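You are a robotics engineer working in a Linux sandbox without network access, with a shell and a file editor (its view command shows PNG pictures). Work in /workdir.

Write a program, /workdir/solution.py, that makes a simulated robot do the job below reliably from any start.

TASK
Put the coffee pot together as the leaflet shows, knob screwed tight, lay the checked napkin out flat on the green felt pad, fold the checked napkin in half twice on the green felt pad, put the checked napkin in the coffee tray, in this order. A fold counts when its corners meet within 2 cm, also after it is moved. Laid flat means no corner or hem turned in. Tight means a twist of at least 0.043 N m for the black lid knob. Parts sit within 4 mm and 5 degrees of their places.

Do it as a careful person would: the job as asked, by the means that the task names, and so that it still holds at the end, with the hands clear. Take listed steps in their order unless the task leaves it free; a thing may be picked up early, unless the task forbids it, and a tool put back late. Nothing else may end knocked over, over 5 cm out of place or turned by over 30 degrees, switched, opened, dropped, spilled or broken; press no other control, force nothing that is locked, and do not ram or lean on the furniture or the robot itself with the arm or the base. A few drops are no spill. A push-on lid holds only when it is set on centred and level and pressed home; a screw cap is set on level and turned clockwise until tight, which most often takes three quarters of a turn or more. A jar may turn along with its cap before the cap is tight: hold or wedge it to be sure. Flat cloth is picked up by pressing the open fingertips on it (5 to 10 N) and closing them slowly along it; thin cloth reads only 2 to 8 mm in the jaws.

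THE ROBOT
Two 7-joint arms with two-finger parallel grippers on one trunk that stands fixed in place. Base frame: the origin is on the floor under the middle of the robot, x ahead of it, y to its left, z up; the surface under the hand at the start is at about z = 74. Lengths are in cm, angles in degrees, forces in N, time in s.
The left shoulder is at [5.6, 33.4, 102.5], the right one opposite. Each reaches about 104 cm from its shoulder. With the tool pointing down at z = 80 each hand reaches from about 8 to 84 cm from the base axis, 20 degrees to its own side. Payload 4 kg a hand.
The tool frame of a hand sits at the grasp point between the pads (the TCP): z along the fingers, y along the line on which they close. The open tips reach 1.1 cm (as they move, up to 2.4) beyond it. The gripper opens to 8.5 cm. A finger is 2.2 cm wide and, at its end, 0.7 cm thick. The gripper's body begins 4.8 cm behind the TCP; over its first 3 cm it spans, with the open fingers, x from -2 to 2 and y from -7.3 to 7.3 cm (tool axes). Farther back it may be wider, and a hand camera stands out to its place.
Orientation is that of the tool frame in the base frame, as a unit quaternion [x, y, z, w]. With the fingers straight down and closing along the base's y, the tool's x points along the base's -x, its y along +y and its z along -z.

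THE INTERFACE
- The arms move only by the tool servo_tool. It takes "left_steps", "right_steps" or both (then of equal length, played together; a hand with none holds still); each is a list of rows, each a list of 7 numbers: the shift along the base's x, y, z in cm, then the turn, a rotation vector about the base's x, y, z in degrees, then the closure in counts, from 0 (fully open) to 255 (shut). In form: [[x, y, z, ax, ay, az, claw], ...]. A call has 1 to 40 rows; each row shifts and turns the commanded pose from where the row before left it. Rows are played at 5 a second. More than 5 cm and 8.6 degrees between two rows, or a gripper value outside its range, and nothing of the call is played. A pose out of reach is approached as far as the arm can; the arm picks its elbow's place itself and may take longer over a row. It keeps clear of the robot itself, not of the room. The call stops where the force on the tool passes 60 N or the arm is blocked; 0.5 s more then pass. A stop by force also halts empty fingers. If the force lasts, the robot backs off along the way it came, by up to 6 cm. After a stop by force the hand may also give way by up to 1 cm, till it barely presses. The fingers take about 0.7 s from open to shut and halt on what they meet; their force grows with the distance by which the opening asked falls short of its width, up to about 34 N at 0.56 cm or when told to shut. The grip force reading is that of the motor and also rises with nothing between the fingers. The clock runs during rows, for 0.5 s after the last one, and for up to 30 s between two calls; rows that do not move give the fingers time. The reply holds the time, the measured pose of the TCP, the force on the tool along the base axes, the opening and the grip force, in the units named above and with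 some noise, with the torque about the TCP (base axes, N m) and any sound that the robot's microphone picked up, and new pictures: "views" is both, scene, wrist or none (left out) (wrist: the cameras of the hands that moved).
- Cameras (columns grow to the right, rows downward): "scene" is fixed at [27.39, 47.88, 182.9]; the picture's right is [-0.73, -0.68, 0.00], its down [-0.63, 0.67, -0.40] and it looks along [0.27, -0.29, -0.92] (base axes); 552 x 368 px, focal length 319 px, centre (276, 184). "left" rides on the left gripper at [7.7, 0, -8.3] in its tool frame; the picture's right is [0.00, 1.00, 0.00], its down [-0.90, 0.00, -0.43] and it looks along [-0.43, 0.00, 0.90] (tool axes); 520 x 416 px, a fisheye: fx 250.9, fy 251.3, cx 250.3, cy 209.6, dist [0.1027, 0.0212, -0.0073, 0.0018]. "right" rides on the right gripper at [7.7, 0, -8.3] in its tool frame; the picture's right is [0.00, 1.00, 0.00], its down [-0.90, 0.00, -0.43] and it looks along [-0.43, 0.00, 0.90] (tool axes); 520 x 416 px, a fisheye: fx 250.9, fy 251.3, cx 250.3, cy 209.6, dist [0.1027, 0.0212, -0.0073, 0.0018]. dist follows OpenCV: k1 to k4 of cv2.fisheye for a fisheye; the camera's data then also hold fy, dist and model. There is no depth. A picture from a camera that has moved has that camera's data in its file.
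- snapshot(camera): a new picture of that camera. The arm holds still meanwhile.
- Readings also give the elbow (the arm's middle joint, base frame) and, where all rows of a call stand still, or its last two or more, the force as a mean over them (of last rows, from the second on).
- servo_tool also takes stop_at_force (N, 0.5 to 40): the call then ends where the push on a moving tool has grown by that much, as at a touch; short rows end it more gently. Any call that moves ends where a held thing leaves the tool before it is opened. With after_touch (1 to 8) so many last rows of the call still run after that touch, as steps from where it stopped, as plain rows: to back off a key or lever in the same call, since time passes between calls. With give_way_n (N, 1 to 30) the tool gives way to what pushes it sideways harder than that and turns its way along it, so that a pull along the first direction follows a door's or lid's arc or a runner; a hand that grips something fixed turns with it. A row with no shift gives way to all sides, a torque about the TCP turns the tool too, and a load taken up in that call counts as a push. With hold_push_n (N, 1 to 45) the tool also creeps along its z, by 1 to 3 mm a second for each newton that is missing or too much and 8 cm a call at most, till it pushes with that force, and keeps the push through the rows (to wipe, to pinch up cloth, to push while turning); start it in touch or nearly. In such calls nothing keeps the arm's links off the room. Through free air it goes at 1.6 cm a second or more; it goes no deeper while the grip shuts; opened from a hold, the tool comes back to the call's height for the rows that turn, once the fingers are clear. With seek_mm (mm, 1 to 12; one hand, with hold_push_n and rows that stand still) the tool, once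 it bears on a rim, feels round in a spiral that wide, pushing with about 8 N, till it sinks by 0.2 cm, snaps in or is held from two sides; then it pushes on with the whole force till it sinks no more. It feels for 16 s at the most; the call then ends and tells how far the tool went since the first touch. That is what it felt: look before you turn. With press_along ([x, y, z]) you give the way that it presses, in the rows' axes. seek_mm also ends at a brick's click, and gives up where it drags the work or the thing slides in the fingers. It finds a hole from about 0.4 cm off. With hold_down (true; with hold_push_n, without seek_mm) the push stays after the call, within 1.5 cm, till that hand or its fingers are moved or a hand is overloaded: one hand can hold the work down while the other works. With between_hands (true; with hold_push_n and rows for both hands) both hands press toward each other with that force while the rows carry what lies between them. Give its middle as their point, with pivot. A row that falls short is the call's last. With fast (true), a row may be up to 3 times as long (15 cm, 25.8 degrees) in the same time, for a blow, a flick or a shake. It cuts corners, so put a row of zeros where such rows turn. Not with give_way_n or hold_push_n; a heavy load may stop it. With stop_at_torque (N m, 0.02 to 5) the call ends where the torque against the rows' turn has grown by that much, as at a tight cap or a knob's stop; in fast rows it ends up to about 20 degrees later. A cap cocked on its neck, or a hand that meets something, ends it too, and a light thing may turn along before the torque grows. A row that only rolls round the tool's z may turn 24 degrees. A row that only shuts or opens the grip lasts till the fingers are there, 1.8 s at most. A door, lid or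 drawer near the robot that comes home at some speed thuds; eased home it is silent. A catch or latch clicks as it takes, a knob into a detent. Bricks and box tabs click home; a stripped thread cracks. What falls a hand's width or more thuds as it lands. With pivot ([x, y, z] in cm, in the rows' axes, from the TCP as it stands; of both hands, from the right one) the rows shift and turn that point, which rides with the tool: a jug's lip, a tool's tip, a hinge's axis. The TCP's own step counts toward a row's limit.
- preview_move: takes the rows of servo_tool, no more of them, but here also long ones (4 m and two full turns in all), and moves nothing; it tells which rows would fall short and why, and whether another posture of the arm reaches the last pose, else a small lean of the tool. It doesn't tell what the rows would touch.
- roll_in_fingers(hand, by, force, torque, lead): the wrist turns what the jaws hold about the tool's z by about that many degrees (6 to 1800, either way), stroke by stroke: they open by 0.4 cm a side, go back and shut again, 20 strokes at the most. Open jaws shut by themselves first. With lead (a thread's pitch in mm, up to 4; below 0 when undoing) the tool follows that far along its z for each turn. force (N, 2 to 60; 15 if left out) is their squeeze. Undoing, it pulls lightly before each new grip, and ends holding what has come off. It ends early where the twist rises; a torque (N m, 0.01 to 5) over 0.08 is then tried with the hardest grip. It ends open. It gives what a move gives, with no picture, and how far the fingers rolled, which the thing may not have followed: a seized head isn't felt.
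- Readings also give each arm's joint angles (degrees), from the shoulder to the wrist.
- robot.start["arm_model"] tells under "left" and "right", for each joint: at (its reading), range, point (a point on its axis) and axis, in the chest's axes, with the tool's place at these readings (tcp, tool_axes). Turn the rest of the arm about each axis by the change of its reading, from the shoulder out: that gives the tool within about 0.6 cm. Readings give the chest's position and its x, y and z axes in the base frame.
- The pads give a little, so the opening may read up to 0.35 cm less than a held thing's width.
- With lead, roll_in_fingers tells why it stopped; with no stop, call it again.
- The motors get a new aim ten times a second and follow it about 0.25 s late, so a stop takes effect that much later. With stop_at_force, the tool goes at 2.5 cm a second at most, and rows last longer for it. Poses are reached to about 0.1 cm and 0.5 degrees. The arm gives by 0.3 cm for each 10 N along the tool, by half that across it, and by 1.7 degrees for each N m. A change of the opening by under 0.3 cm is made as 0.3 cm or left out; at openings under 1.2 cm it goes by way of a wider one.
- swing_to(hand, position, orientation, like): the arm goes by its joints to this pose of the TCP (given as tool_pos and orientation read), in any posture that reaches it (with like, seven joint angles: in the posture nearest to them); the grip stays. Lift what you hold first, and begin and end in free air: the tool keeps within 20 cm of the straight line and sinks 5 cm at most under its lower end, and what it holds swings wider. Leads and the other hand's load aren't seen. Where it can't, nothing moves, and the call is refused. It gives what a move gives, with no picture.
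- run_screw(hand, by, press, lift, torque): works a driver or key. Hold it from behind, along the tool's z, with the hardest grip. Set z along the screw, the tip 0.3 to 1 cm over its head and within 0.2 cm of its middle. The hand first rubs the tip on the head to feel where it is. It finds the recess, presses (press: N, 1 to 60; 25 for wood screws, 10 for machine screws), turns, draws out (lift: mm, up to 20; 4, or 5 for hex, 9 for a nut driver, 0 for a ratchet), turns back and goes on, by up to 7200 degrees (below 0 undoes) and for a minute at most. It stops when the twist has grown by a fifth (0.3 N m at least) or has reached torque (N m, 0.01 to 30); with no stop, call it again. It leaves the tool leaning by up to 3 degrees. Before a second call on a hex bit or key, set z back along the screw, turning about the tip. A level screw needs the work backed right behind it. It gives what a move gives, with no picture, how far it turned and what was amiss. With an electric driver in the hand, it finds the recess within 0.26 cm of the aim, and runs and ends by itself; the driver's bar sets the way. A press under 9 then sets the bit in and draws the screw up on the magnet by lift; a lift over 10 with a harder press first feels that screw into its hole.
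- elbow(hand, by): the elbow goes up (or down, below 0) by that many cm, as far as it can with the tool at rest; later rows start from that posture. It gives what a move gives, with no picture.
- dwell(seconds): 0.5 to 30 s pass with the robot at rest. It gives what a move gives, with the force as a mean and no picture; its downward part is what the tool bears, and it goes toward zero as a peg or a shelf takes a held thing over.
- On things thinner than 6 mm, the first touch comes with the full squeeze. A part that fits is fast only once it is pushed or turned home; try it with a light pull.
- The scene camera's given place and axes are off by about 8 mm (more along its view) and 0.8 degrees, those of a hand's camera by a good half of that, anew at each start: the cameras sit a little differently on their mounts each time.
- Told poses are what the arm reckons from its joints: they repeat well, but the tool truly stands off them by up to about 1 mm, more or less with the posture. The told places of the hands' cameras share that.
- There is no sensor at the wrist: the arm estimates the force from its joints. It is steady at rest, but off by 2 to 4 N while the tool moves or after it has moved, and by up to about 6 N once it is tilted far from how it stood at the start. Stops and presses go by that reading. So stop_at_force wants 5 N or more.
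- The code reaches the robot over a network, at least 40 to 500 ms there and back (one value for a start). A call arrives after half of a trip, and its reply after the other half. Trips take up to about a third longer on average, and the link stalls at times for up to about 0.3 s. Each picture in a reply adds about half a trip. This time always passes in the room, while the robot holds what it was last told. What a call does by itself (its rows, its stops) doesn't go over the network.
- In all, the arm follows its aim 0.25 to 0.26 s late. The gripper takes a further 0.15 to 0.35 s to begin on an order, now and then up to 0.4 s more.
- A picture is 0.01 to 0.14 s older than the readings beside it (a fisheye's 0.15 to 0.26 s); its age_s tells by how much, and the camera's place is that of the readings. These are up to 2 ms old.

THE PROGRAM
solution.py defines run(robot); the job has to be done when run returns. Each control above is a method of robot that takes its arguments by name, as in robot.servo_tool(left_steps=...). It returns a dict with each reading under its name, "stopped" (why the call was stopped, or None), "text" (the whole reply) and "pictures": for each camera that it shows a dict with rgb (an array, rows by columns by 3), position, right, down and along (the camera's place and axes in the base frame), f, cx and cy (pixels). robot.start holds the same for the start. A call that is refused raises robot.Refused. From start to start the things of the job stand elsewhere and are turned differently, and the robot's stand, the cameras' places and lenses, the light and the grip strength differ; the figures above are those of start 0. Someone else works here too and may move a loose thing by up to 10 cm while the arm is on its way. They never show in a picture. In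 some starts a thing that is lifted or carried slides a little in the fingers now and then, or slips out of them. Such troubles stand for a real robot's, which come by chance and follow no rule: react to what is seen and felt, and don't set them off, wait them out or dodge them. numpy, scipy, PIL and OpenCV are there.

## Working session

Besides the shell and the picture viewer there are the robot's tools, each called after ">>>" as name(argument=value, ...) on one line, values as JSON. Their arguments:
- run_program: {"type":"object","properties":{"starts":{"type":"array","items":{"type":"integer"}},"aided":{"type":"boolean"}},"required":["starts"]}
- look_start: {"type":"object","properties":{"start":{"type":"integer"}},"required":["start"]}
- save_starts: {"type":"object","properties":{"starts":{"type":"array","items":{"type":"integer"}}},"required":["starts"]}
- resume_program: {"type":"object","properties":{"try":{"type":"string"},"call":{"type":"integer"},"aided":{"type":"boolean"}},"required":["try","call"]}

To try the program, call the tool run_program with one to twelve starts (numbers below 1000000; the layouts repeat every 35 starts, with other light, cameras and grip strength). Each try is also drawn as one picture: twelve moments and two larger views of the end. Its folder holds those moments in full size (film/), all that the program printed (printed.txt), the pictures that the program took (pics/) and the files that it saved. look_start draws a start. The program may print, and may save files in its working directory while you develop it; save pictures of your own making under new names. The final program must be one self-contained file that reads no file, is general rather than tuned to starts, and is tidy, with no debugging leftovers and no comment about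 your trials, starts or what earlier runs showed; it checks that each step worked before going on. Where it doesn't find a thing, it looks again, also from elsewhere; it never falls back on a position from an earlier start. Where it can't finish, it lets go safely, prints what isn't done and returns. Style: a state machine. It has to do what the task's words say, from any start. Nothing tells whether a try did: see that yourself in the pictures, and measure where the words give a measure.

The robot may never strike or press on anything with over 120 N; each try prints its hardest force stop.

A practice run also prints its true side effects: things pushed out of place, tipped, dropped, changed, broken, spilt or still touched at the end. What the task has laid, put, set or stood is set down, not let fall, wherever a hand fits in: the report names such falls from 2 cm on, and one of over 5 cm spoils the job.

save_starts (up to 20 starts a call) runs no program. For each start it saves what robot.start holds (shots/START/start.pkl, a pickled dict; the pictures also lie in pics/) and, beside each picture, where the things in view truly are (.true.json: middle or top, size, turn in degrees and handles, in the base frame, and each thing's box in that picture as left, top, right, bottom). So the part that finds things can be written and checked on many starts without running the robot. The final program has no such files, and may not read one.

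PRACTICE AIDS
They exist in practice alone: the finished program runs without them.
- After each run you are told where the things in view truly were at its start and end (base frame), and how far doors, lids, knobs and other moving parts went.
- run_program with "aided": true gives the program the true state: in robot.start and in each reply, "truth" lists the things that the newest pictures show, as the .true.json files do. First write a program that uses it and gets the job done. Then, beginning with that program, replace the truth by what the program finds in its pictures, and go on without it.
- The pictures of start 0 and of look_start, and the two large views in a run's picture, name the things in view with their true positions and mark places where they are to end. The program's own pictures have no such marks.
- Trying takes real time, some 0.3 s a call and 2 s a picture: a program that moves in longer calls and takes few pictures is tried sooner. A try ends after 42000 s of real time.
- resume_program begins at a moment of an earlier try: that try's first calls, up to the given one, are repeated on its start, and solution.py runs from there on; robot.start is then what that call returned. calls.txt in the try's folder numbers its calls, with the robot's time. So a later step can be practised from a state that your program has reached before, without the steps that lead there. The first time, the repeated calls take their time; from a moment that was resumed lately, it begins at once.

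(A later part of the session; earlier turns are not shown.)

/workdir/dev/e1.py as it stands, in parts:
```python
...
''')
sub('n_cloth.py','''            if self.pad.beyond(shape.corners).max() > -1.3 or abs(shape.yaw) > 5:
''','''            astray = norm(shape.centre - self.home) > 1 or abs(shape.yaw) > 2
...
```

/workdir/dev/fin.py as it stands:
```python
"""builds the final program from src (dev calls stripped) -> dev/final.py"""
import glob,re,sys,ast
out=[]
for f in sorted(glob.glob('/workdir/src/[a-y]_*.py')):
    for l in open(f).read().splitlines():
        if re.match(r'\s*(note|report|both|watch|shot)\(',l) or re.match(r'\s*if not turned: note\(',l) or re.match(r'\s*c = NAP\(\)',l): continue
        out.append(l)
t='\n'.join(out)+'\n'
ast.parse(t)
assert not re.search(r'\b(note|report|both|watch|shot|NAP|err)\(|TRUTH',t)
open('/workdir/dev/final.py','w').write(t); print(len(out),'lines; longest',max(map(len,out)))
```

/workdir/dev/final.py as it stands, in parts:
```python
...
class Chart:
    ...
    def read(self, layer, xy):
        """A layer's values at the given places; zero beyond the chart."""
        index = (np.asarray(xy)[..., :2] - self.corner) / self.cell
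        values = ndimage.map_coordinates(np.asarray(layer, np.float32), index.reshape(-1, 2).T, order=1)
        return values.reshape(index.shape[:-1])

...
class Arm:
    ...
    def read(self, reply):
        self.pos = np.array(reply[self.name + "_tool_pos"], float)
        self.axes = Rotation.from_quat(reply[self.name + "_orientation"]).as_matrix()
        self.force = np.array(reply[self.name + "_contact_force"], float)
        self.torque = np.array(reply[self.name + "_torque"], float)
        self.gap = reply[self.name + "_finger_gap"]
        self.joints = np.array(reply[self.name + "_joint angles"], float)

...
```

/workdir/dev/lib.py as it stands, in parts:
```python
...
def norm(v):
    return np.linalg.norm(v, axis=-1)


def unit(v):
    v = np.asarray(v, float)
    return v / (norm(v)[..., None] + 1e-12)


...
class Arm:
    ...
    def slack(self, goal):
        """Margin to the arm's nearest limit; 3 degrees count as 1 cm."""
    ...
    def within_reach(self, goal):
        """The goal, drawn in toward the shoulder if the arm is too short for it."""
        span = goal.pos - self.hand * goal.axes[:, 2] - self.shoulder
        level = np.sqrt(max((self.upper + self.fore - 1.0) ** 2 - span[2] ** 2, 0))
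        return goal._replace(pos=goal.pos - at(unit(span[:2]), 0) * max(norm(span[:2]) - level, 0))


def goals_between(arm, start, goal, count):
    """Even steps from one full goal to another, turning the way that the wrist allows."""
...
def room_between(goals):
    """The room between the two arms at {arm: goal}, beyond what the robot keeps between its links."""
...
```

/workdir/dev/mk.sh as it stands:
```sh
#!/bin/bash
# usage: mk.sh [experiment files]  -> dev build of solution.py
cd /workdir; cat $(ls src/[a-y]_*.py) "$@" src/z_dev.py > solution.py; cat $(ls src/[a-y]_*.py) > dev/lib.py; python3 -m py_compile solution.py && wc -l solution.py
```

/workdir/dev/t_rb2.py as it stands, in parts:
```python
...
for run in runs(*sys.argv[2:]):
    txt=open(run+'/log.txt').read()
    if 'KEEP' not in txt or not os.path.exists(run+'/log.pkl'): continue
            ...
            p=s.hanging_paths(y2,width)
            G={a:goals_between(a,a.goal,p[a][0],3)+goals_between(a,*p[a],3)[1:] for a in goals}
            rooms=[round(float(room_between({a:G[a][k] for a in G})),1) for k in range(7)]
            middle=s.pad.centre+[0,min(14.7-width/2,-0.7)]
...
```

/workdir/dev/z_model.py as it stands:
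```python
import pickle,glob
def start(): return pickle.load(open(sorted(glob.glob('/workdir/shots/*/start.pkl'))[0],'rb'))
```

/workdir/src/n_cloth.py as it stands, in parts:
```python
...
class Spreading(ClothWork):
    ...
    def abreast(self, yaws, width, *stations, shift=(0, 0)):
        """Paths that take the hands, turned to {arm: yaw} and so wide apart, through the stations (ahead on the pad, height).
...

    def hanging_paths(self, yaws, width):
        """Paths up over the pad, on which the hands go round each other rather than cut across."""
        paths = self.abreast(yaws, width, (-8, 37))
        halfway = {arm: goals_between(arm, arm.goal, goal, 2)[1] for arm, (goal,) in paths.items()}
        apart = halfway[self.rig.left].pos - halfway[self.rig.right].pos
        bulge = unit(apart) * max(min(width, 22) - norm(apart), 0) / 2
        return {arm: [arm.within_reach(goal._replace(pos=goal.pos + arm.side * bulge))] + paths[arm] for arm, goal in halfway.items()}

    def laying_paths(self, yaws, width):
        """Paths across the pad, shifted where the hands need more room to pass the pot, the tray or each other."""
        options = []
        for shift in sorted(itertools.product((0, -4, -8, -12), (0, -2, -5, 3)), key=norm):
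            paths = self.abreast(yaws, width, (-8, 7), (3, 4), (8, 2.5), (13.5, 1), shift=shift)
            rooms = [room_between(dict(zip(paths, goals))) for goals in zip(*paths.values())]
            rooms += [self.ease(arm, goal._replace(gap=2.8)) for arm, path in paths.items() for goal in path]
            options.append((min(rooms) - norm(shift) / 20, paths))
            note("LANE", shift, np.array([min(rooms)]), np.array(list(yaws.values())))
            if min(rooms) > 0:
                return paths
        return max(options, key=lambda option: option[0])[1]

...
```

```bash
cd /workdir/dev && sed -i "s|    txt=open(run+'/log.txt').read()|    if not os.path.exists(run+'/log.txt'): continue\n    txt=open(run+'/log.txt').read()|" t_rb2.py; (timeout 500 python3 t_rb2.py x '06' '07' > /tmp/a.txt 2>&1 & timeout 500 python3 t_rb2.py x '08' '09' '1' > /tmp/b.txt 2>&1; wait); cat /tmp/a.txt /tmp/b.txt | cut -c1-200 | sort -n | head -60
```

```text
 -2.2 old  -1.5 after   0.0 (w 20) [-102.  151.] 102_start149 79 w 18.9 [-61.  53.] [1.0, -0.7, -1.3, -1.7, -1.7, -2.2, -0.1] slack 4.0 
 -2.2 old  -2.1 after  -0.0 (w 20) [-123.  148.] 127_start358 46 w 19.8 [-55.  56.] [1.0, -1.6, -1.8, -2.2, -1.9, -2.2, 0.0] slack 4.0 
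 -2.1 old  -1.5 after  -0.1 (w 20) [-138.  137.] 106_start194 72 w 19.5 [-55.  60.] [1.3, -1.4, -1.5, -1.8, -1.9, -2.1, 0.0] slack 2.7 
 -2.1 old  -2.0 after   6.6 (w 29) [-112.  133.] 105_start180 13 w 20.8 [-59.  55.] [-0.1, -1.2, -1.6, -1.7, -2.1, -1.7, -0.1] slack 2.1 
 -2.1 old  -2.1 after  -0.0 (w 20) [-167.   99.] 074_start50 9 w 17.9 [-66.  60.] [1.2, -1.6, -2.0, -2.1, -1.4, -1.6, -0.3] slack 3.7 
 -2.0 old  -2.0 after  -0.1 (w 19) [-152.   92.] 079_start39 9 w 18.3 [-57.  59.] [0.3, -0.4, -0.9, -1.4, -1.6, -2.0, -0.2] slack 4.8 
 -1.9 old  -1.9 after  -0.1 (w 21) [-142.  133.] 107_start249 14 w 21.1 [-57.  58.] [2.7, 0.0, -1.3, -1.3, -1.9, -1.7, -0.1] slack 5.0 
 -1.8 old  -0.4 after   1.1 (w 23) [-142.  140.] 107_start250 15 w 19.8 [-54.  69.] [2.9, 0.4, -0.3, -0.8, -1.3, -1.8, 0.0] slack 2.0 
 -1.8 old  -1.5 after   0.6 (w 23) [-107.  168.] 106_start217 45 w 19.9 [-58.  57.] [1.6, -1.7, -1.8, -1.4, -1.2, -0.2, 1.4] slack 5.7 
 -1.8 old  -1.6 after  -0.1 (w 19) [-158.   95.] 103_start178 40 w 18.1 [-60.  53.] [0.4, -0.5, -1.0, -1.3, -1.5, -1.8, -0.3] slack 4.8 
 -1.8 old  -1.9 after  -0.1 (w 19) [-104.  158.] 106_start216 46 w 17.6 [-56.  54.] [0.6, -0.7, -1.1, -1.4, -1.8, -1.8, -0.3] slack 3.9 
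 -1.7 old  -1.6 after  -0.1 (w 21) [-121.  149.] 079_start48 10 w 19.9 [-56.  54.] [1.0, -1.7, -1.6, -1.5, -1.0, -0.1, 1.5] slack 5.8 
 -1.7 old  -1.7 after   0.4 (w 23) [-124.  149.] 127_start354 70 w 17.6 [-57.  55.] [2.0, -0.7, -0.7, -0.9, -1.5, -1.7, -0.3] slack 4.7  15 (right hand): the held thing left the tool; the commanded po
 -1.7 old  -1.8 after   5.5 (w 28) [-102.  165.] 107_start262 13 w 17.0 [-54.  61.] [1.2, -0.4, -1.3, -1.4, -1.3, -1.7, -0.2] slack 3.7 
 -1.7 old  -1.9 after   nan (w nan) [-114.  139.] 066_start15 10 w 20.3 [-62.  55.] [1.5, 0.5, -0.1, -0.7, -1.2, -1.7, -0.1] slack 4.2 [147|306] PRINT lay_by_two: the fingers do not hold the cloth
 -1.7 old  -2.0 after   3.0 (w 26) [-99. 161.] 105_start191 34 w 18.1 [-60.  60.] [1.3, -0.8, -1.6, -1.7, -1.3, -1.7, -0.2] slack 4.0 
 -1.6 old  -1.3 after   0.1 (w 22) [-94. 150.] 127_start356 48 w 19.1 [-51.  68.] [0.5, -0.6, -1.1, -1.2, -1.0, -1.6, -0.1] slack 4.1 
 -1.6 old  -1.8 after   4.5 (w 26) [-124.  127.] 105_start183 18 w 20.1 [-52.  57.] [2.4, 0.4, -0.0, -0.7, -1.3, -1.6, -0.0] slack 4.0 
 -1.6 old  -2.0 after  -0.3 (w 18) [-97. 157.] 079_start40 10 w 17.5 [-59.  64.] [0.6, -0.8, -1.2, -1.4, -1.1, -1.6, -0.3] slack 1.7 
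 -1.5 old  -1.4 after   7.4 (w 30) [-70. 160.] 074_start5 9 w 21.7 [-56.  74.] [1.7, 0.1, 0.2, -0.1, -0.9, -1.5, -0.1] slack 2.2 
 -1.5 old  -2.2 after  -0.1 (w 19) [-124.  155.] 075_start13 10 w 18.0 [-57.  61.] [0.1, -0.9, -1.3, -1.5, -1.3, -0.3, 1.9] slack 5.3 
 -1.4 old  -1.4 after  -0.1 (w 21) [-102.  174.] 106_start193 74 w 20.2 [-72.  88.] [1.6, 1.6, 1.4, -0.1, -1.4, 0.1, 1.4] slack 5.9 
 -1.4 old  -1.5 after  -0.1 (w 20) [-168.   97.] 079_start38 9 w 18.2 [-58.  53.] [1.4, -0.9, -1.3, -0.8, -0.9, -1.4, -0.2] slack 4.8 
 -1.3 old  -1.2 after  -0.1 (w 22) [-166.   96.] 127_start357 53 w 19.5 [-54.  52.] [0.2, -0.8, -0.7, -1.2, -1.3, -0.4, 1.6] slack 1.4 
 -1.2 old  -1.1 after   nan (w nan) [-119.  124.] 106_start215 45 w 21.6 [-50.  67.] [2.0, 0.8, 0.2, -0.4, -1.2, -1.2, 0.1] slack 2.2 [476|723] PRINT lay_by_two: the fingers do not hold the cloth
 -1.1 old  -0.9 after  -0.1 (w 21) [-85. 168.] 066_start15 11 w 21.4 [-90.  83.] [3.0, 3.2, 2.1, -0.1, -1.1, 0.2, -0.1] slack 4.3 
 -1.0 old  -0.3 after  -0.1 (w 21) [-142.  127.] 103_start178 45 w 21.7 [-60.  51.] [3.0, 0.9, -0.1, -0.3, -0.9, -1.0, 0.1] slack 5.0 
 -1.0 old  -1.0 after   7.3 (w 22) [-21. -97.] 079_start48 19 w 20.9 [ 99. -75.] [-1.0, 1.3, 3.9, 6.6, 6.8, 6.0, 6.2] slack 1.9 
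 -1.0 old  -1.2 after   9.2 (w 31) [-98. 150.] 103_start175 85 w 21.4 [-58.  54.] [0.7, -0.8, -1.0, -0.8, -0.4, 0.0, 1.3] slack 6.1 
 -0.9 old  -0.9 after   1.3 (w 24) [-157.  108.] 075_start35 9 w 22.0 [-62.  56.] [3.7, 1.5, 0.0, -0.4, -0.9, -0.2, 1.3] slack 2.1 
 -0.8 old  -0.8 after   8.8 (w 26) [-57.  33.] 074_start50 12 w 25.1 [ -77. -112.] [-0.8, 2.2, 5.4, 7.1, 5.9, 6.2, 8.1] slack 4.7 
 -0.8 old  -1.2 after  -0.1 (w 21) [-167.   99.] 102_start147 41 w 19.3 [-62.  57.] [3.0, 0.5, -0.8, -0.8, -0.8, -0.6, 1.6] slack 0.5 
 -0.8 old  -1.3 after   0.0 (w 20) [-169.  128.] 096_start80 45 w 19.7 [-63.  74.] [2.3, -0.2, -0.6, -0.8, -0.6, -0.2, 1.5] slack 2.2 
 -0.8 old  -1.3 after  -0.1 (w 20) [-120.  124.] 106_start193 102 w 18.2 [-64.  52.] [0.3, -0.7, -0.4, -0.8, -0.4, 0.4, 2.0] slack 5.3 
 -0.8 old  -1.5 after   1.5 (w 22) [-64.  44.] 105_start175 47 w 18.3 [-63.  45.] [0.4, -0.4, -0.8, -0.6, 0.1, 1.0, 2.0] slack 0.5 
 -0.7 old  -0.0 after  -0.3 (w 18) [-71.   9.] 120_start66 14 w 17.0 [-48.  32.] [0.7, 0.2, -0.3, -0.6, -0.7, -0.6, -0.2] slack 3.8 
 -0.6 old  -1.9 after  -1.3 (w 16) [-102.  -11.] 079_start51 26 w 17.0 [-43.  48.] [0.7, 0.1, 0.3, 1.4, 0.5, -0.6, -0.2] slack 3.8 
 -0.5 old  -1.8 after   4.5 (w 25) [-87.   5.] 107_start262 33 w 18.9 [-45.  47.] [-0.0, -0.4, -0.5, -0.3, -0.5, -0.5, -0.1] slack 4.0 
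 -0.4 old  -1.2 after   0.9 (w 24) [-123.  102.] 107_start245 13 w 19.5 [-72.  63.] [0.5, -0.0, -0.3, -0.4, -0.4, 0.4, 1.6] slack 5.6 
 -0.3 old  -0.9 after   0.4 (w 19) [-42.  27.] 106_start214 81 w 17.7 [-37.  32.] [1.5, 0.7, 0.0, 0.3, 1.0, 0.1, -0.3] slack 0.8 
 -0.3 old  -1.4 after   0.4 (w 19) [-94.  -9.] 105_start175 46 w 17.3 [-53.  32.] [1.5, 0.4, -0.3, -0.2, 0.3, 1.1, 1.7] slack 4.9 
 -0.3 old  -1.6 after   nan (w nan) [-77.  49.] 106_start214 103 w 19.6 [-65.  61.] [0.7, 0.3, 0.0, -0.2, -0.3, -0.2, 0.0] slack 4.9 [1526|3270] PRINT lay_by_two: the fingers do not hold the cloth
 -0.2 old  -0.2 after   6.6 (w 29) [-139.  108.] 106_start210 45 w 22.4 [-51.  62.] [2.0, 0.4, -0.2, 0.2, 0.6, 1.2, 2.1] slack 6.3 
 -0.2 old  -0.2 after  -0.1 (w 21) [-65.  52.] 079_start51 11 w 18.3 [-65.  52.] [1.8, 1.3, 0.9, 0.6, 0.4, 0.4, -0.2] slack 2.9 
 -0.2 old  -1.4 after   7.5 (w 22) [-61.   9.] 127_start355 121 w 17.0 [ -61. -120.] [-0.2, 0.8, 0.4, 1.3, 1.0, 1.3, 2.3] slack 3.6 
 -0.2 old  -1.5 after  18.8 (w 35) [-80.  65.] 074_start44 10 w 17.0 [-79. -95.] [0.4, 1.6, -0.2, 0.0, 0.1, 1.6, 2.0] slack 3.8 
 -0.2 old  -1.7 after  11.9 (w 35) [-93. 147.] 103_start184 64 w 21.9 [-114.   93.] [2.0, 2.0, 1.6, -0.2, -0.1, 0.4, -0.1] slack 4.4 
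 -0.1 old  -1.2 after   nan (w nan) [-129.  151.] 106_start193 73 w 20.6 [-54.  66.] [3.2, 0.7, 0.1, -0.1, -0.1, 0.3, 1.3] slack 6.0 [1001|2029] PRINT lay_by_two: the fingers do not hold the cloth
  0.0 old   0.0 after   1.2 (w 23) [-143.  124.] 103_start176 47 w 22.2 [-53.  54.] [2.9, 0.9, 0.0, 0.3, 0.2, 0.6, 1.7] slack 6.3 
  0.0 old  -0.2 after   1.6 (w 22) [-59.  38.] 127_start355 97 w 19.6 [-54.  43.] [4.1, 3.3, 2.6, 1.9, 1.2, 0.6, 0.0] slack 0.5 
 -0.0 old  -1.3 after   2.0 (w 17) [-51.  65.] 106_start193 72 w 17.0 [-55. -99.] [1.6, 0.2, -0.0, 0.5, 0.6, 1.6, 2.3] slack 0.5 
  0.1 old   0.1 after   0.8 (w 22) [-145.  124.] 127_start358 47 w 22.8 [-58.  51.] [3.8, 1.6, 0.5, 0.5, 0.1, 0.1, 1.1] slack 4.3 
  0.1 old  -0.3 after   8.7 (w 31) [-131.  134.] 102_start142 62 w 21.2 [-56.  60.] [2.7, 1.3, 0.5, 0.1, 0.3, 0.5, 1.3] slack 4.7 
  0.2 old   0.2 after  13.0 (w 29) [-99. -49.] 107_start247 46 w 17.0 [ -64. -114.] [1.0, 0.2, 0.9, 1.2, 2.1, 2.2, 2.3] slack 4.0 
  0.2 old  -0.1 after  11.2 (w 27) [-77.  10.] 103_start177 43 w 17.3 [ -61. -112.] [2.3, 0.7, 0.2, 0.4, 1.8, 2.1, 2.7] slack 4.5 
  0.3 old   0.3 after   3.4 (w 26) [-66.  56.] 103_start184 97 w 22.2 [-67.  56.] [1.9, 2.1, 1.6, 1.0, 0.6, 0.3, 0.4] slack 4.4 
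  0.3 old   0.6 after   2.5 (w 21) [-94. -17.] 127_start355 96 w 18.8 [-48.  29.] [2.6, 1.7, 1.1, 0.8, 0.4, 0.3, 0.5] slack 1.7 
  0.3 old  -0.2 after  17.0 (w 33) [-79. -36.] 103_start175 132 w 17.0 [ -64. -107.] [1.2, 0.3, 0.6, 1.0, 1.7, 1.8, 2.3] slack 4.1 
  0.3 old  -1.5 after   8.6 (w 28) [-74.   6.] 127_start360 81 w 17.0 [-11.  70.] [0.3, 0.8, 0.7, 1.3, 1.2, 1.6, 1.4] slack 3.6 
  0.4 old   0.4 after  17.3 (w 33) [-69.  34.] 096_start80 40 w 20.5 [-62. -96.] [0.4, 1.6, 1.5, 2.8, 3.0, 4.5, 5.8] slack 1.1 w 33 (left hand): the held thing left the tool; the commanded pose is now
```

```bash
cd /workdir && rm -rf dev/src_bak16 && cp -r src dev/src_bak16 && python3 - <<'E'
import sys; sys.path.insert(0,'/workdir/dev'); from ed import *
cut('n_cloth.py','    def hanging_paths(','    def laying_paths(','''    def hanging_paths(self, yaws, width):
        """Paths up over the pad. The hands go round each other, and turn one after the other where their cameras would meet."""
        ways = {arm: goals_between(arm, arm.goal, end, 2) for arm, (end,) in self.abreast(yaws, width, (-8, 37)).items()}
        apart = ways[self.rig.left][1].pos - ways[self.rig.right][1].pos
        bulge = unit(apart) * max(min(width, 22) - norm(apart), 0) / 2
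        options = []
        for progress in ((1, 1), (0, 2), (2, 0)):
            paths = {arm: [arm.within_reach(way[turned]._replace(pos=way[1].pos + arm.side * bulge)), way[2]]
                     for (arm, way), turned in zip(ways.items(), progress)}
            steps = [goals_between(arm, arm.goal, half, 4)[1:] + goals_between(arm, half, end, 4)[1:-1] for arm, (half, end) in paths.items()]
            rooms = [room_between(dict(zip(paths, goals))) for goals in zip(*steps)]
            options.append((min(1, *rooms, *(arm.slack(half) + 1 for arm, (half, _) in paths.items())), paths))
        return max(options, key=lambda option: option[0])[1]

''')
E
dev/mk.sh dev/x_370.py; cd dev; sed -i 's/G={a:goals_between(a,a.goal,p\[a\]\[0\],3)+goals_between(a,\*p\[a\],3)\[1:\] for a in goals}/G={a:goals_between(a,a.goal,p[a][0],5)+goals_between(a,*p[a],5)[1:] for a in goals}/; s/for a in G})),1) for k in range(7)\]/for a in G})),1) for k in range(11)]/' t_rb2.py; (timeout 500 python3 t_rb2.py x '06' '07' > /tmp/a.txt 2>&1 & timeout 500 python3 t_rb2.py x '08' '09' '1' > /tmp/b.txt 2>&1; wait); cat /tmp/a.txt /tmp/b.txt | cut -c1-200 | sort -n | head -40; grep -n "^WRIST_AND_CAMERA" -A6 ../src/*.py | cut -c1-200
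```

```text
2358 solution.py
 -1.8 old  -1.5 after  -0.1 (w 20) [-168.   97.] 079_start38 9 w 18.2 [-58.  53.] [1.4, -0.9, -1.8, 0.2, 1.7, 1.7, -0.0, 0.3, 0.5, 1.1, -0.2] slack 4.8 
 -1.4 old  -1.8 after   5.5 (w 28) [-102.  165.] 107_start262 13 w 17.0 [-54.  61.] [1.2, 0.8, -0.3, -0.8, 0.4, 2.3, 0.3, -1.4, -0.6, -0.1, -0.2] slack 3.7 
 -1.3 old  -2.2 after  -0.1 (w 19) [-124.  155.] 075_start13 10 w 18.0 [-57.  61.] [0.1, 0.8, 0.0, 0.2, 0.3, 3.5, 0.7, -0.5, -1.3, -0.1, 1.9] slack 5.3 
 -1.2 old  -1.2 after  -0.1 (w 22) [-166.   96.] 127_start357 53 w 19.5 [-54.  52.] [0.2, -1.2, 0.7, 0.4, 1.0, 1.7, -0.0, 0.2, -1.2, -0.7, 1.6] slack 1.4 
 -1.0 old  -1.0 after   7.3 (w 22) [-21. -97.] 079_start48 19 w 20.9 [ 99. -75.] [-1.0, 1.4, 3.8, 6.2, 8.5, 9.7, 8.9, 7.8, 6.9, 6.4, 6.2] slack 1.9 
 -0.9 old  -1.2 after  -0.1 (w 21) [-167.   99.] 102_start147 41 w 19.3 [-62.  57.] [3.0, 2.0, 1.1, 1.0, 1.5, 2.0, 1.1, -0.4, -0.9, -0.6, 1.6] slack 0.5 
 -0.9 old  -1.3 after  -0.1 (w 20) [-120.  124.] 106_start193 102 w 18.2 [-64.  52.] [0.3, -0.3, -0.9, -0.2, 1.4, 2.3, 1.1, -0.1, 0.4, -0.3, 2.0] slack 5.3 
 -0.8 old  -0.8 after   8.8 (w 26) [-57.  33.] 074_start50 12 w 25.1 [ -77. -112.] [-0.8, 0.9, 2.8, 4.8, 6.8, 7.1, 6.0, 5.9, 6.0, 6.8, 8.1] slack 4.7 
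 -0.8 old  -1.3 after   0.1 (w 22) [-94. 150.] 127_start356 48 w 19.1 [-51.  68.] [0.5, -0.8, -0.1, -0.3, 0.5, 0.2, 0.1, -0.4, 0.3, 1.0, -0.1] slack 4.1 
 -0.8 old  -2.0 after  -0.1 (w 19) [-152.   92.] 079_start39 9 w 18.3 [-57.  59.] [0.3, 0.2, 0.5, 0.3, 0.7, 1.5, 0.2, -0.8, -0.7, 0.6, -0.2] slack 4.8 
 -0.6 old  -2.0 after   3.0 (w 26) [-99. 161.] 105_start191 34 w 18.1 [-60.  60.] [1.3, 0.3, 0.0, -0.2, 0.3, 2.7, 0.6, -0.6, -0.2, 0.6, -0.2] slack 4.0 
 -0.6 old  -2.0 after  -0.3 (w 18) [-97. 157.] 079_start40 10 w 17.5 [-59.  64.] [0.6, 0.1, 1.4, 1.0, 2.2, 1.7, -0.3, -0.6, 0.6, 1.1, -0.3] slack 1.7 
 -0.6 old  -2.1 after  -0.0 (w 20) [-167.   99.] 074_start50 9 w 17.9 [-66.  60.] [1.2, 0.4, 0.4, -0.6, 0.5, 2.7, 1.5, -0.2, -0.2, 0.5, -0.3] slack 3.7 
 -0.4 old  -1.4 after   7.4 (w 30) [-70. 160.] 074_start5 9 w 21.7 [-56.  74.] [1.7, -0.4, 0.6, 1.3, 2.0, 2.4, 2.0, 1.7, 1.0, 0.8, -0.1] slack 2.2 
 -0.4 old  -1.5 after   0.0 (w 20) [-102.  151.] 102_start149 79 w 18.9 [-61.  53.] [1.0, 0.9, 1.2, 2.5, 2.1, 3.0, 1.1, 1.1, -0.4, 0.6, -0.1] slack 4.0 
 -0.4 old  -1.5 after   1.5 (w 22) [-64.  44.] 105_start175 47 w 18.3 [-63.  45.] [0.4, 0.3, 0.2, 0.1, -0.1, -0.2, -0.4, -0.2, 0.4, 1.1, 2.0] slack 0.5 
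 -0.4 old  -1.7 after   0.4 (w 23) [-124.  149.] 127_start354 70 w 17.6 [-57.  55.] [2.0, 0.4, 0.3, 1.5, 1.1, 3.4, 0.8, -0.1, -0.4, 0.5, -0.3] slack 4.7  15 (right hand): the held thing left the tool;
 -0.3 old  -0.9 after   0.4 (w 19) [-42.  27.] 106_start214 81 w 17.7 [-37.  32.] [1.5, 1.3, 1.1, 1.5, 2.3, 3.4, 2.9, 2.0, 1.2, 0.4, -0.3] slack 0.8 
 -0.3 old  -1.6 after  -0.1 (w 19) [-158.   95.] 103_start178 40 w 18.1 [-60.  53.] [0.4, 0.0, 0.5, 1.3, 1.9, 1.9, 0.1, 0.1, 0.5, 1.3, -0.3] slack 4.8 
 -0.3 old  -1.9 after  -0.1 (w 19) [-104.  158.] 106_start216 46 w 17.6 [-56.  54.] [0.6, -0.2, 0.3, 0.9, 2.3, 1.7, -0.0, -0.2, 0.4, 1.2, -0.3] slack 3.9 
 -0.3 old  -2.0 after   6.6 (w 29) [-112.  133.] 105_start180 13 w 20.8 [-59.  55.] [-0.1, 1.0, -0.0, 1.9, 1.4, 2.6, 1.1, 1.4, -0.3, 0.7, -0.1] slack 2.1 
 -0.2 old  -0.0 after  -0.3 (w 18) [-71.   9.] 120_start66 14 w 17.0 [-48.  32.] [0.7, 0.3, 0.2, 0.5, 1.1, 1.0, 0.9, 0.8, 0.6, 0.2, -0.2] slack 3.8 
 -0.2 old  -0.2 after  -0.1 (w 21) [-65.  52.] 079_start51 11 w 18.3 [-65.  52.] [1.8, 2.1, 2.2, 2.2, 2.3, 2.0, 1.9, 2.0, 1.1, 0.3, -0.2] slack 2.9 
 -0.2 old  -1.4 after   7.5 (w 22) [-61.   9.] 127_start355 121 w 17.0 [ -61. -120.] [-0.2, 0.4, 0.8, 0.3, 0.7, 1.3, 1.0, 0.9, 1.2, 1.6, 2.3] slack 3.6 
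 -0.2 old  -1.9 after  -1.3 (w 16) [-102.  -11.] 079_start51 26 w 17.0 [-43.  48.] [0.7, 1.3, 2.3, 2.9, 2.6, 2.7, 1.7, 1.2, 0.8, 0.6, -0.2] slack 3.8 
 -0.1 old  -0.4 after   1.1 (w 23) [-142.  140.] 107_start250 15 w 19.8 [-54.  69.] [2.9, 0.3, 0.6, 1.7, 1.3, 3.3, 1.3, 0.6, -0.1, 0.9, 0.0] slack 2.0 
 -0.1 old  -0.9 after  -0.1 (w 21) [-85. 168.] 066_start15 11 w 21.4 [-90.  83.] [3.0, 2.5, 2.4, 2.9, 3.4, 4.0, 3.7, 1.7, 1.3, 0.5, -0.1] slack 4.3 
 -0.1 old  -1.5 after   0.6 (w 23) [-107.  168.] 106_start217 45 w 19.9 [-58.  57.] [1.6, 1.5, 1.3, 1.3, 0.9, 1.7, 1.9, -0.0, 0.9, -0.1, 1.4] slack 5.7 
 -0.1 old  -1.5 after  18.8 (w 35) [-80.  65.] 074_start44 10 w 17.0 [-79. -95.] [0.4, 1.1, 1.3, -0.0, 0.2, 0.0, -0.1, 0.2, 1.5, 1.7, 2.0] slack 3.8 
 -0.1 old  -1.7 after  11.9 (w 35) [-93. 147.] 103_start184 64 w 21.9 [-114.   93.] [2.0, 2.4, 3.1, 3.9, 4.9, 6.0, 5.2, 2.4, 2.0, 0.6, -0.1] slack 4.4 
 -0.1 old  -1.8 after   4.5 (w 25) [-87.   5.] 107_start262 33 w 18.9 [-45.  47.] [-0.0, 0.6, 1.2, 1.7, 2.4, 3.1, 2.4, 1.5, 0.8, 0.2, -0.1] slack 4.0 
 -0.1 old  -1.9 after   nan (w nan) [-114.  139.] 066_start15 10 w 20.3 [-62.  55.] [1.5, 0.9, 1.7, 1.6, 2.3, 3.7, 1.6, 1.0, 0.0, 1.0, -0.1] slack 4.2 [147|306] PRINT lay_by_two: the fingers do not ho
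 -0.1 old  -1.9 after  -0.1 (w 21) [-142.  133.] 107_start249 14 w 21.1 [-57.  58.] [2.7, 2.5, 1.8, 2.8, 2.6, 4.4, 2.1, 1.7, 0.2, 1.2, -0.1] slack 5.0 
  0.0 old  -0.2 after   1.6 (w 22) [-59.  38.] 127_start355 97 w 19.6 [-54.  43.] [4.1, 3.6, 3.3, 3.1, 3.1, 3.3, 2.6, 1.9, 1.3, 0.6, 0.0] slack 0.5 
  0.0 old  -1.5 after  -0.1 (w 20) [-138.  137.] 106_start194 72 w 19.5 [-55.  60.] [1.3, 0.9, 0.2, 1.1, 1.7, 3.7, 1.4, 0.6, 0.1, 1.0, 0.0] slack 2.7 
  0.0 old  -1.6 after   nan (w nan) [-77.  49.] 106_start214 103 w 19.6 [-65.  61.] [0.7, 1.1, 1.3, 1.7, 2.4, 2.8, 2.6, 2.1, 1.3, 0.5, 0.0] slack 4.9 [1526|3270] PRINT lay_by_two: the fingers do not h
  0.0 old  -2.1 after  -0.0 (w 20) [-123.  148.] 127_start358 46 w 19.8 [-55.  56.] [1.0, 1.1, 0.0, 0.8, 1.6, 2.7, 1.2, 1.1, 0.3, 1.1, 0.0] slack 4.0 
 -0.0 old  -1.8 after   4.5 (w 26) [-124.  127.] 105_start183 18 w 20.1 [-52.  57.] [2.4, 1.8, 1.6, 2.0, 1.9, 2.7, 1.3, 1.4, 0.2, 0.9, -0.0] slack 4.0 
  0.1 old   0.2 after  13.0 (w 29) [-99. -49.] 107_start247 46 w 17.0 [ -64. -114.] [1.0, 0.7, 0.1, 0.8, 0.9, 1.2, 1.8, 2.1, 2.1, 2.2, 2.3] slack 4.0 
  0.1 old  -0.2 after  17.0 (w 33) [-79. -36.] 103_start175 132 w 17.0 [ -64. -107.] [1.2, 0.5, 0.1, 0.6, 0.6, 1.0, 1.4, 1.7, 1.8, 2.0, 2.3] slack 4.1 
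../src/c_arm.py:5:WRIST_AND_CAMERA = np.concatenate([box_points((5.0, 10.3), (-2.5, 2.5), (-13.0, -7.0)),
../src/c_arm.py-6-                                   box_points((4.0, 8.0), (-4.5, 4.5), (-22.0, -15.0))]
../src/c_arm.py-7-                                  + [at(4.6 * heading(np.arange(0, 360, 45)), z) for z in range(-35, -10, 4)])
../src/c_arm.py-8-
../src/c_arm.py-9-
../src/c_arm.py-10-class Trouble(Exception):
../src/c_arm.py-11-    """A step did not go as planned."""
```

>>> resume_program(try="134_start370", call=441, aided=true)

```text
start 370: the program ran to its end; ended at 1143 s after 13 calls; force stops 0; side effects: none; picture: runs/138_start370/film.png
truly, at the start (base frame, cm): blue enamel pot middle [63.5, 30.4, 80.0], turned 3.0 degrees; filter chamber middle [57.9, 43.6, 78.0], turned -90.0 degrees; coffee tamper middle [59.8, 60.3, 76.7], turned -141.0 degrees; water sieve middle [45.0, 54.4, 74.9], turned 87.0 degrees; enamel lid middle [44.7, 37.3, 75.5], turned -110.0 degrees; black lid knob middle [74.1, 46.8, 75.1], turned -126.0 degrees; checked napkin middle [46.4, -27.7, 75.9], its own corners [[38.3, -18.0, 74.1], [36.8, -27.0, 74.9], [46.1, -29.3, 78.3], [48.5, -21.7, 74.1]], 21% lying open; green felt pad top [58.0, 5.3, 74.4], turned -90.0 degrees; coffee tray top [77.4, -32.1, 74.5], turned -113.0 degrees
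truly, at the end (base frame, cm): blue enamel pot middle [63.5, 30.4, 80.0], turned 3.0 degrees; filter chamber middle [63.7, 30.3, 88.6], turned -109.0 degrees; water sieve middle [63.8, 30.4, 91.9], turned -7.0 degrees; enamel lid middle [63.8, 30.3, 93.5], turned 50.0 degrees; black lid knob middle [63.8, 30.3, 95.7], turned 100.0 degrees; checked napkin middle [59.0, 6.0, 74.6], its own corners [[44.5, 22.2, 75.2], [43.1, -8.3, 75.2], [73.8, -9.5, 75.6], [73.8, 18.4, 74.5]], 96% lying open; green felt pad top [58.0, 5.3, 74.4], turned -90.0 degrees; coffee tray top [77.4, -32.1, 74.5], turned -113.0 degrees; leaflet middle [92.6, 24.6, 87.3], turned -88.0 degrees; coffee tray middle [77.4, -32.1, 75.5], turned -113.0 degrees
```

```bash
cd /workdir && grep -v LANE runs/138_start370/log.txt | cut -c1-220 | tail -10; python3 dev/fin.py && cp dev/final.py solution.py && cp dev/final.py dev/final_139.py && rm -rf dev/src_bak17 && cp -r src dev/src_bak17 && python3 -m pyflakes solution.py 2>&1 | head; python3 -c "import ast;ast.parse(open('solution.py').read())"; diff dev/final_134.py solution.py; grep -n "note(\|TRUTH\|open(" solution.py | head
```

```text
[1117|58] pinched [0.97, 0.16] variant 0
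[1119|65]    #8 servo_tool  |l [48.29, -3.27, 88.43] F[1.6, 1.2, -0.3] T-0.09 g0.97 q[36, 35, -10, 91, 13, 43, -12] E19 |r [57.56, -17.26, 88.31] F[-1.4, -0.7, 0.6] T-0.07 g0.16 q[-4, 52, -37, 68, 20, 77, 138] E-36  
[1119|65] HANG [np.float64(-107.87798230671947), np.float64(53.87201849549302)] 17 [(-39.85793138637212, array([10.85092041, -5.76549995])), (166.60724476760063, array([-10.95655897,   5.09964761]))]
[1125|88]    #9 servo_tool  |l [49.92, 12.97, 113.71] F[0.1, 0.8, 0.7] T-0.05 g0.97 q[20, 24, -8, 59, 3, 96, -2] E28 |r [49.86, -3.97, 113.81] F[-0.1, 1.2, 2.3] T0.04 g0.16 q[30, 32, -7, 47, 4, 102, -10] E-22  
[1130|107]    #10 servo_tool {'stop_at_force': 7} |r [49.77, -11.78, 113.87] F[0.0, 4.4, 1.3] T0.14 g0.16 q[22, 24, -7, 58, 3, 97, -2] E-27 STOP stopped in row 23 (right hand): the force on the tool changed by as much as
[1130|107] STRETCH 24.07 [ 0.2 -2.   0.6] [0.  4.4 1.3]
[1134|126]    #11 servo_tool  |l [32.05, 16.35, 95.79] F[0.8, -1.1, 1.4] T0.06 g0.97 q[13, 8, -21, 117, 3, 56, 72] E32 |r [32.12, -7.44, 95.75] F[0.0, 1.7, 1.0] T0.01 g0.16 q[31, 15, -17, 108, 5, 58, 4] E-28  
[1139|146]    #12 servo_tool  |l [71.48, 16.31, 77.7] F[-0.4, 0.5, -0.3] T-0.03 g0.92 q[10, 66, -14, 45, 14, 70, 87] E27 |r [71.5, -7.27, 77.81] F[-0.8, 0.8, 2.1] T-0.03 g0.16 q[19, 72, -11, 32, 10, 77, 29] E-20  
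[1143|155]    #13 servo_tool  |l [71.47, 16.32, 85.24] F[1.0, 1.4, 0.0] T-0.26 g2.83 q[10, 62, -15, 41, 13, 78, 88] E27 |r [71.49, -7.3, 85.27] F[-1.8, -0.3, 0.5] T-0.02 g2.75 q[19, 68, -11, 25, 10, 87, 30] E-20  
[1143|155] end
2228 lines; longest 143
python3.13: No module named pyflakes
1709c1709,1712
<         """Paths that take the hands, turned to {arm: yaw} and so wide apart, through the stations (ahead on the pad, height)."""
---
>         """Paths that take the hands, turned to {arm: yaw} and so wide apart, through the stations (ahead on the pad, height).
> 
>         Hands that are close turn their cameras less toward each other.
>         """
1710a1714,1715
>         inward = np.interp(width, [17, 22, 23], [25, 55, 180])
>         yaws = {arm: arm.side * max(arm.side * yaw, -inward) for arm, yaw in yaws.items()}
1713a1719,1732
>     def hanging_paths(self, yaws, width):
>         """Paths up over the pad. The hands go round each other, and turn one after the other where their cameras would meet."""
>         ways = {arm: goals_between(arm, arm.goal, end, 2) for arm, (end,) in self.abreast(yaws, width, (-8, 37)).items()}
>         apart = ways[self.rig.left][1].pos - ways[self.rig.right][1].pos
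>         bulge = unit(apart) * max(min(width, 22) - norm(apart), 0) / 2
>         options = []
>         for progress in ((1, 1), (0, 2), (2, 0)):
>             paths = {arm: [arm.within_reach(way[turned]._replace(pos=way[1].pos + arm.side * bulge)), way[2]]
>                      for (arm, way), turned in zip(ways.items(), progress)}
>             steps = [goals_between(arm, arm.goal, half, 4)[1:] + goals_between(arm, half, end, 4)[1:-1] for arm, (half, end) in paths.items()]
>             rooms = [room_between(dict(zip(paths, goals))) for goals in zip(*steps)]
>             options.append((min(1, *rooms, *(arm.slack(half) + 1 for arm, (half, _) in paths.items())), paths))
>         return max(options, key=lambda option: option[0])[1]
> 
1802c1821
<         self.bear(self.abreast(yaws, width, (-8, 37)), rest=2)
---
>         self.bear(self.hanging_paths(yaws, width), rest=2)
1869c1888
<         self.cloth = self.shape = self.ends = None
---
>         self.cloth = self.shape = self.ends = self.thickness = None
1897a1917,1921
>     def check_layers(self):
>         """A corner that drops from the jaws may end hidden, but they then read a layer less on the way."""
>         if self.thickness < (0, 0.18, 0.25)[self.folds] - self.leeway / 20:
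>             raise Spoilt("a corner has slipped from the jaws")
> 
2021a2046
>         self.thickness = rig.right.gap
2035a2061
>         self.check_layers()
2117a2144
>         self.thickness = arm.gap
2134a2162
>         self.check_layers()
```

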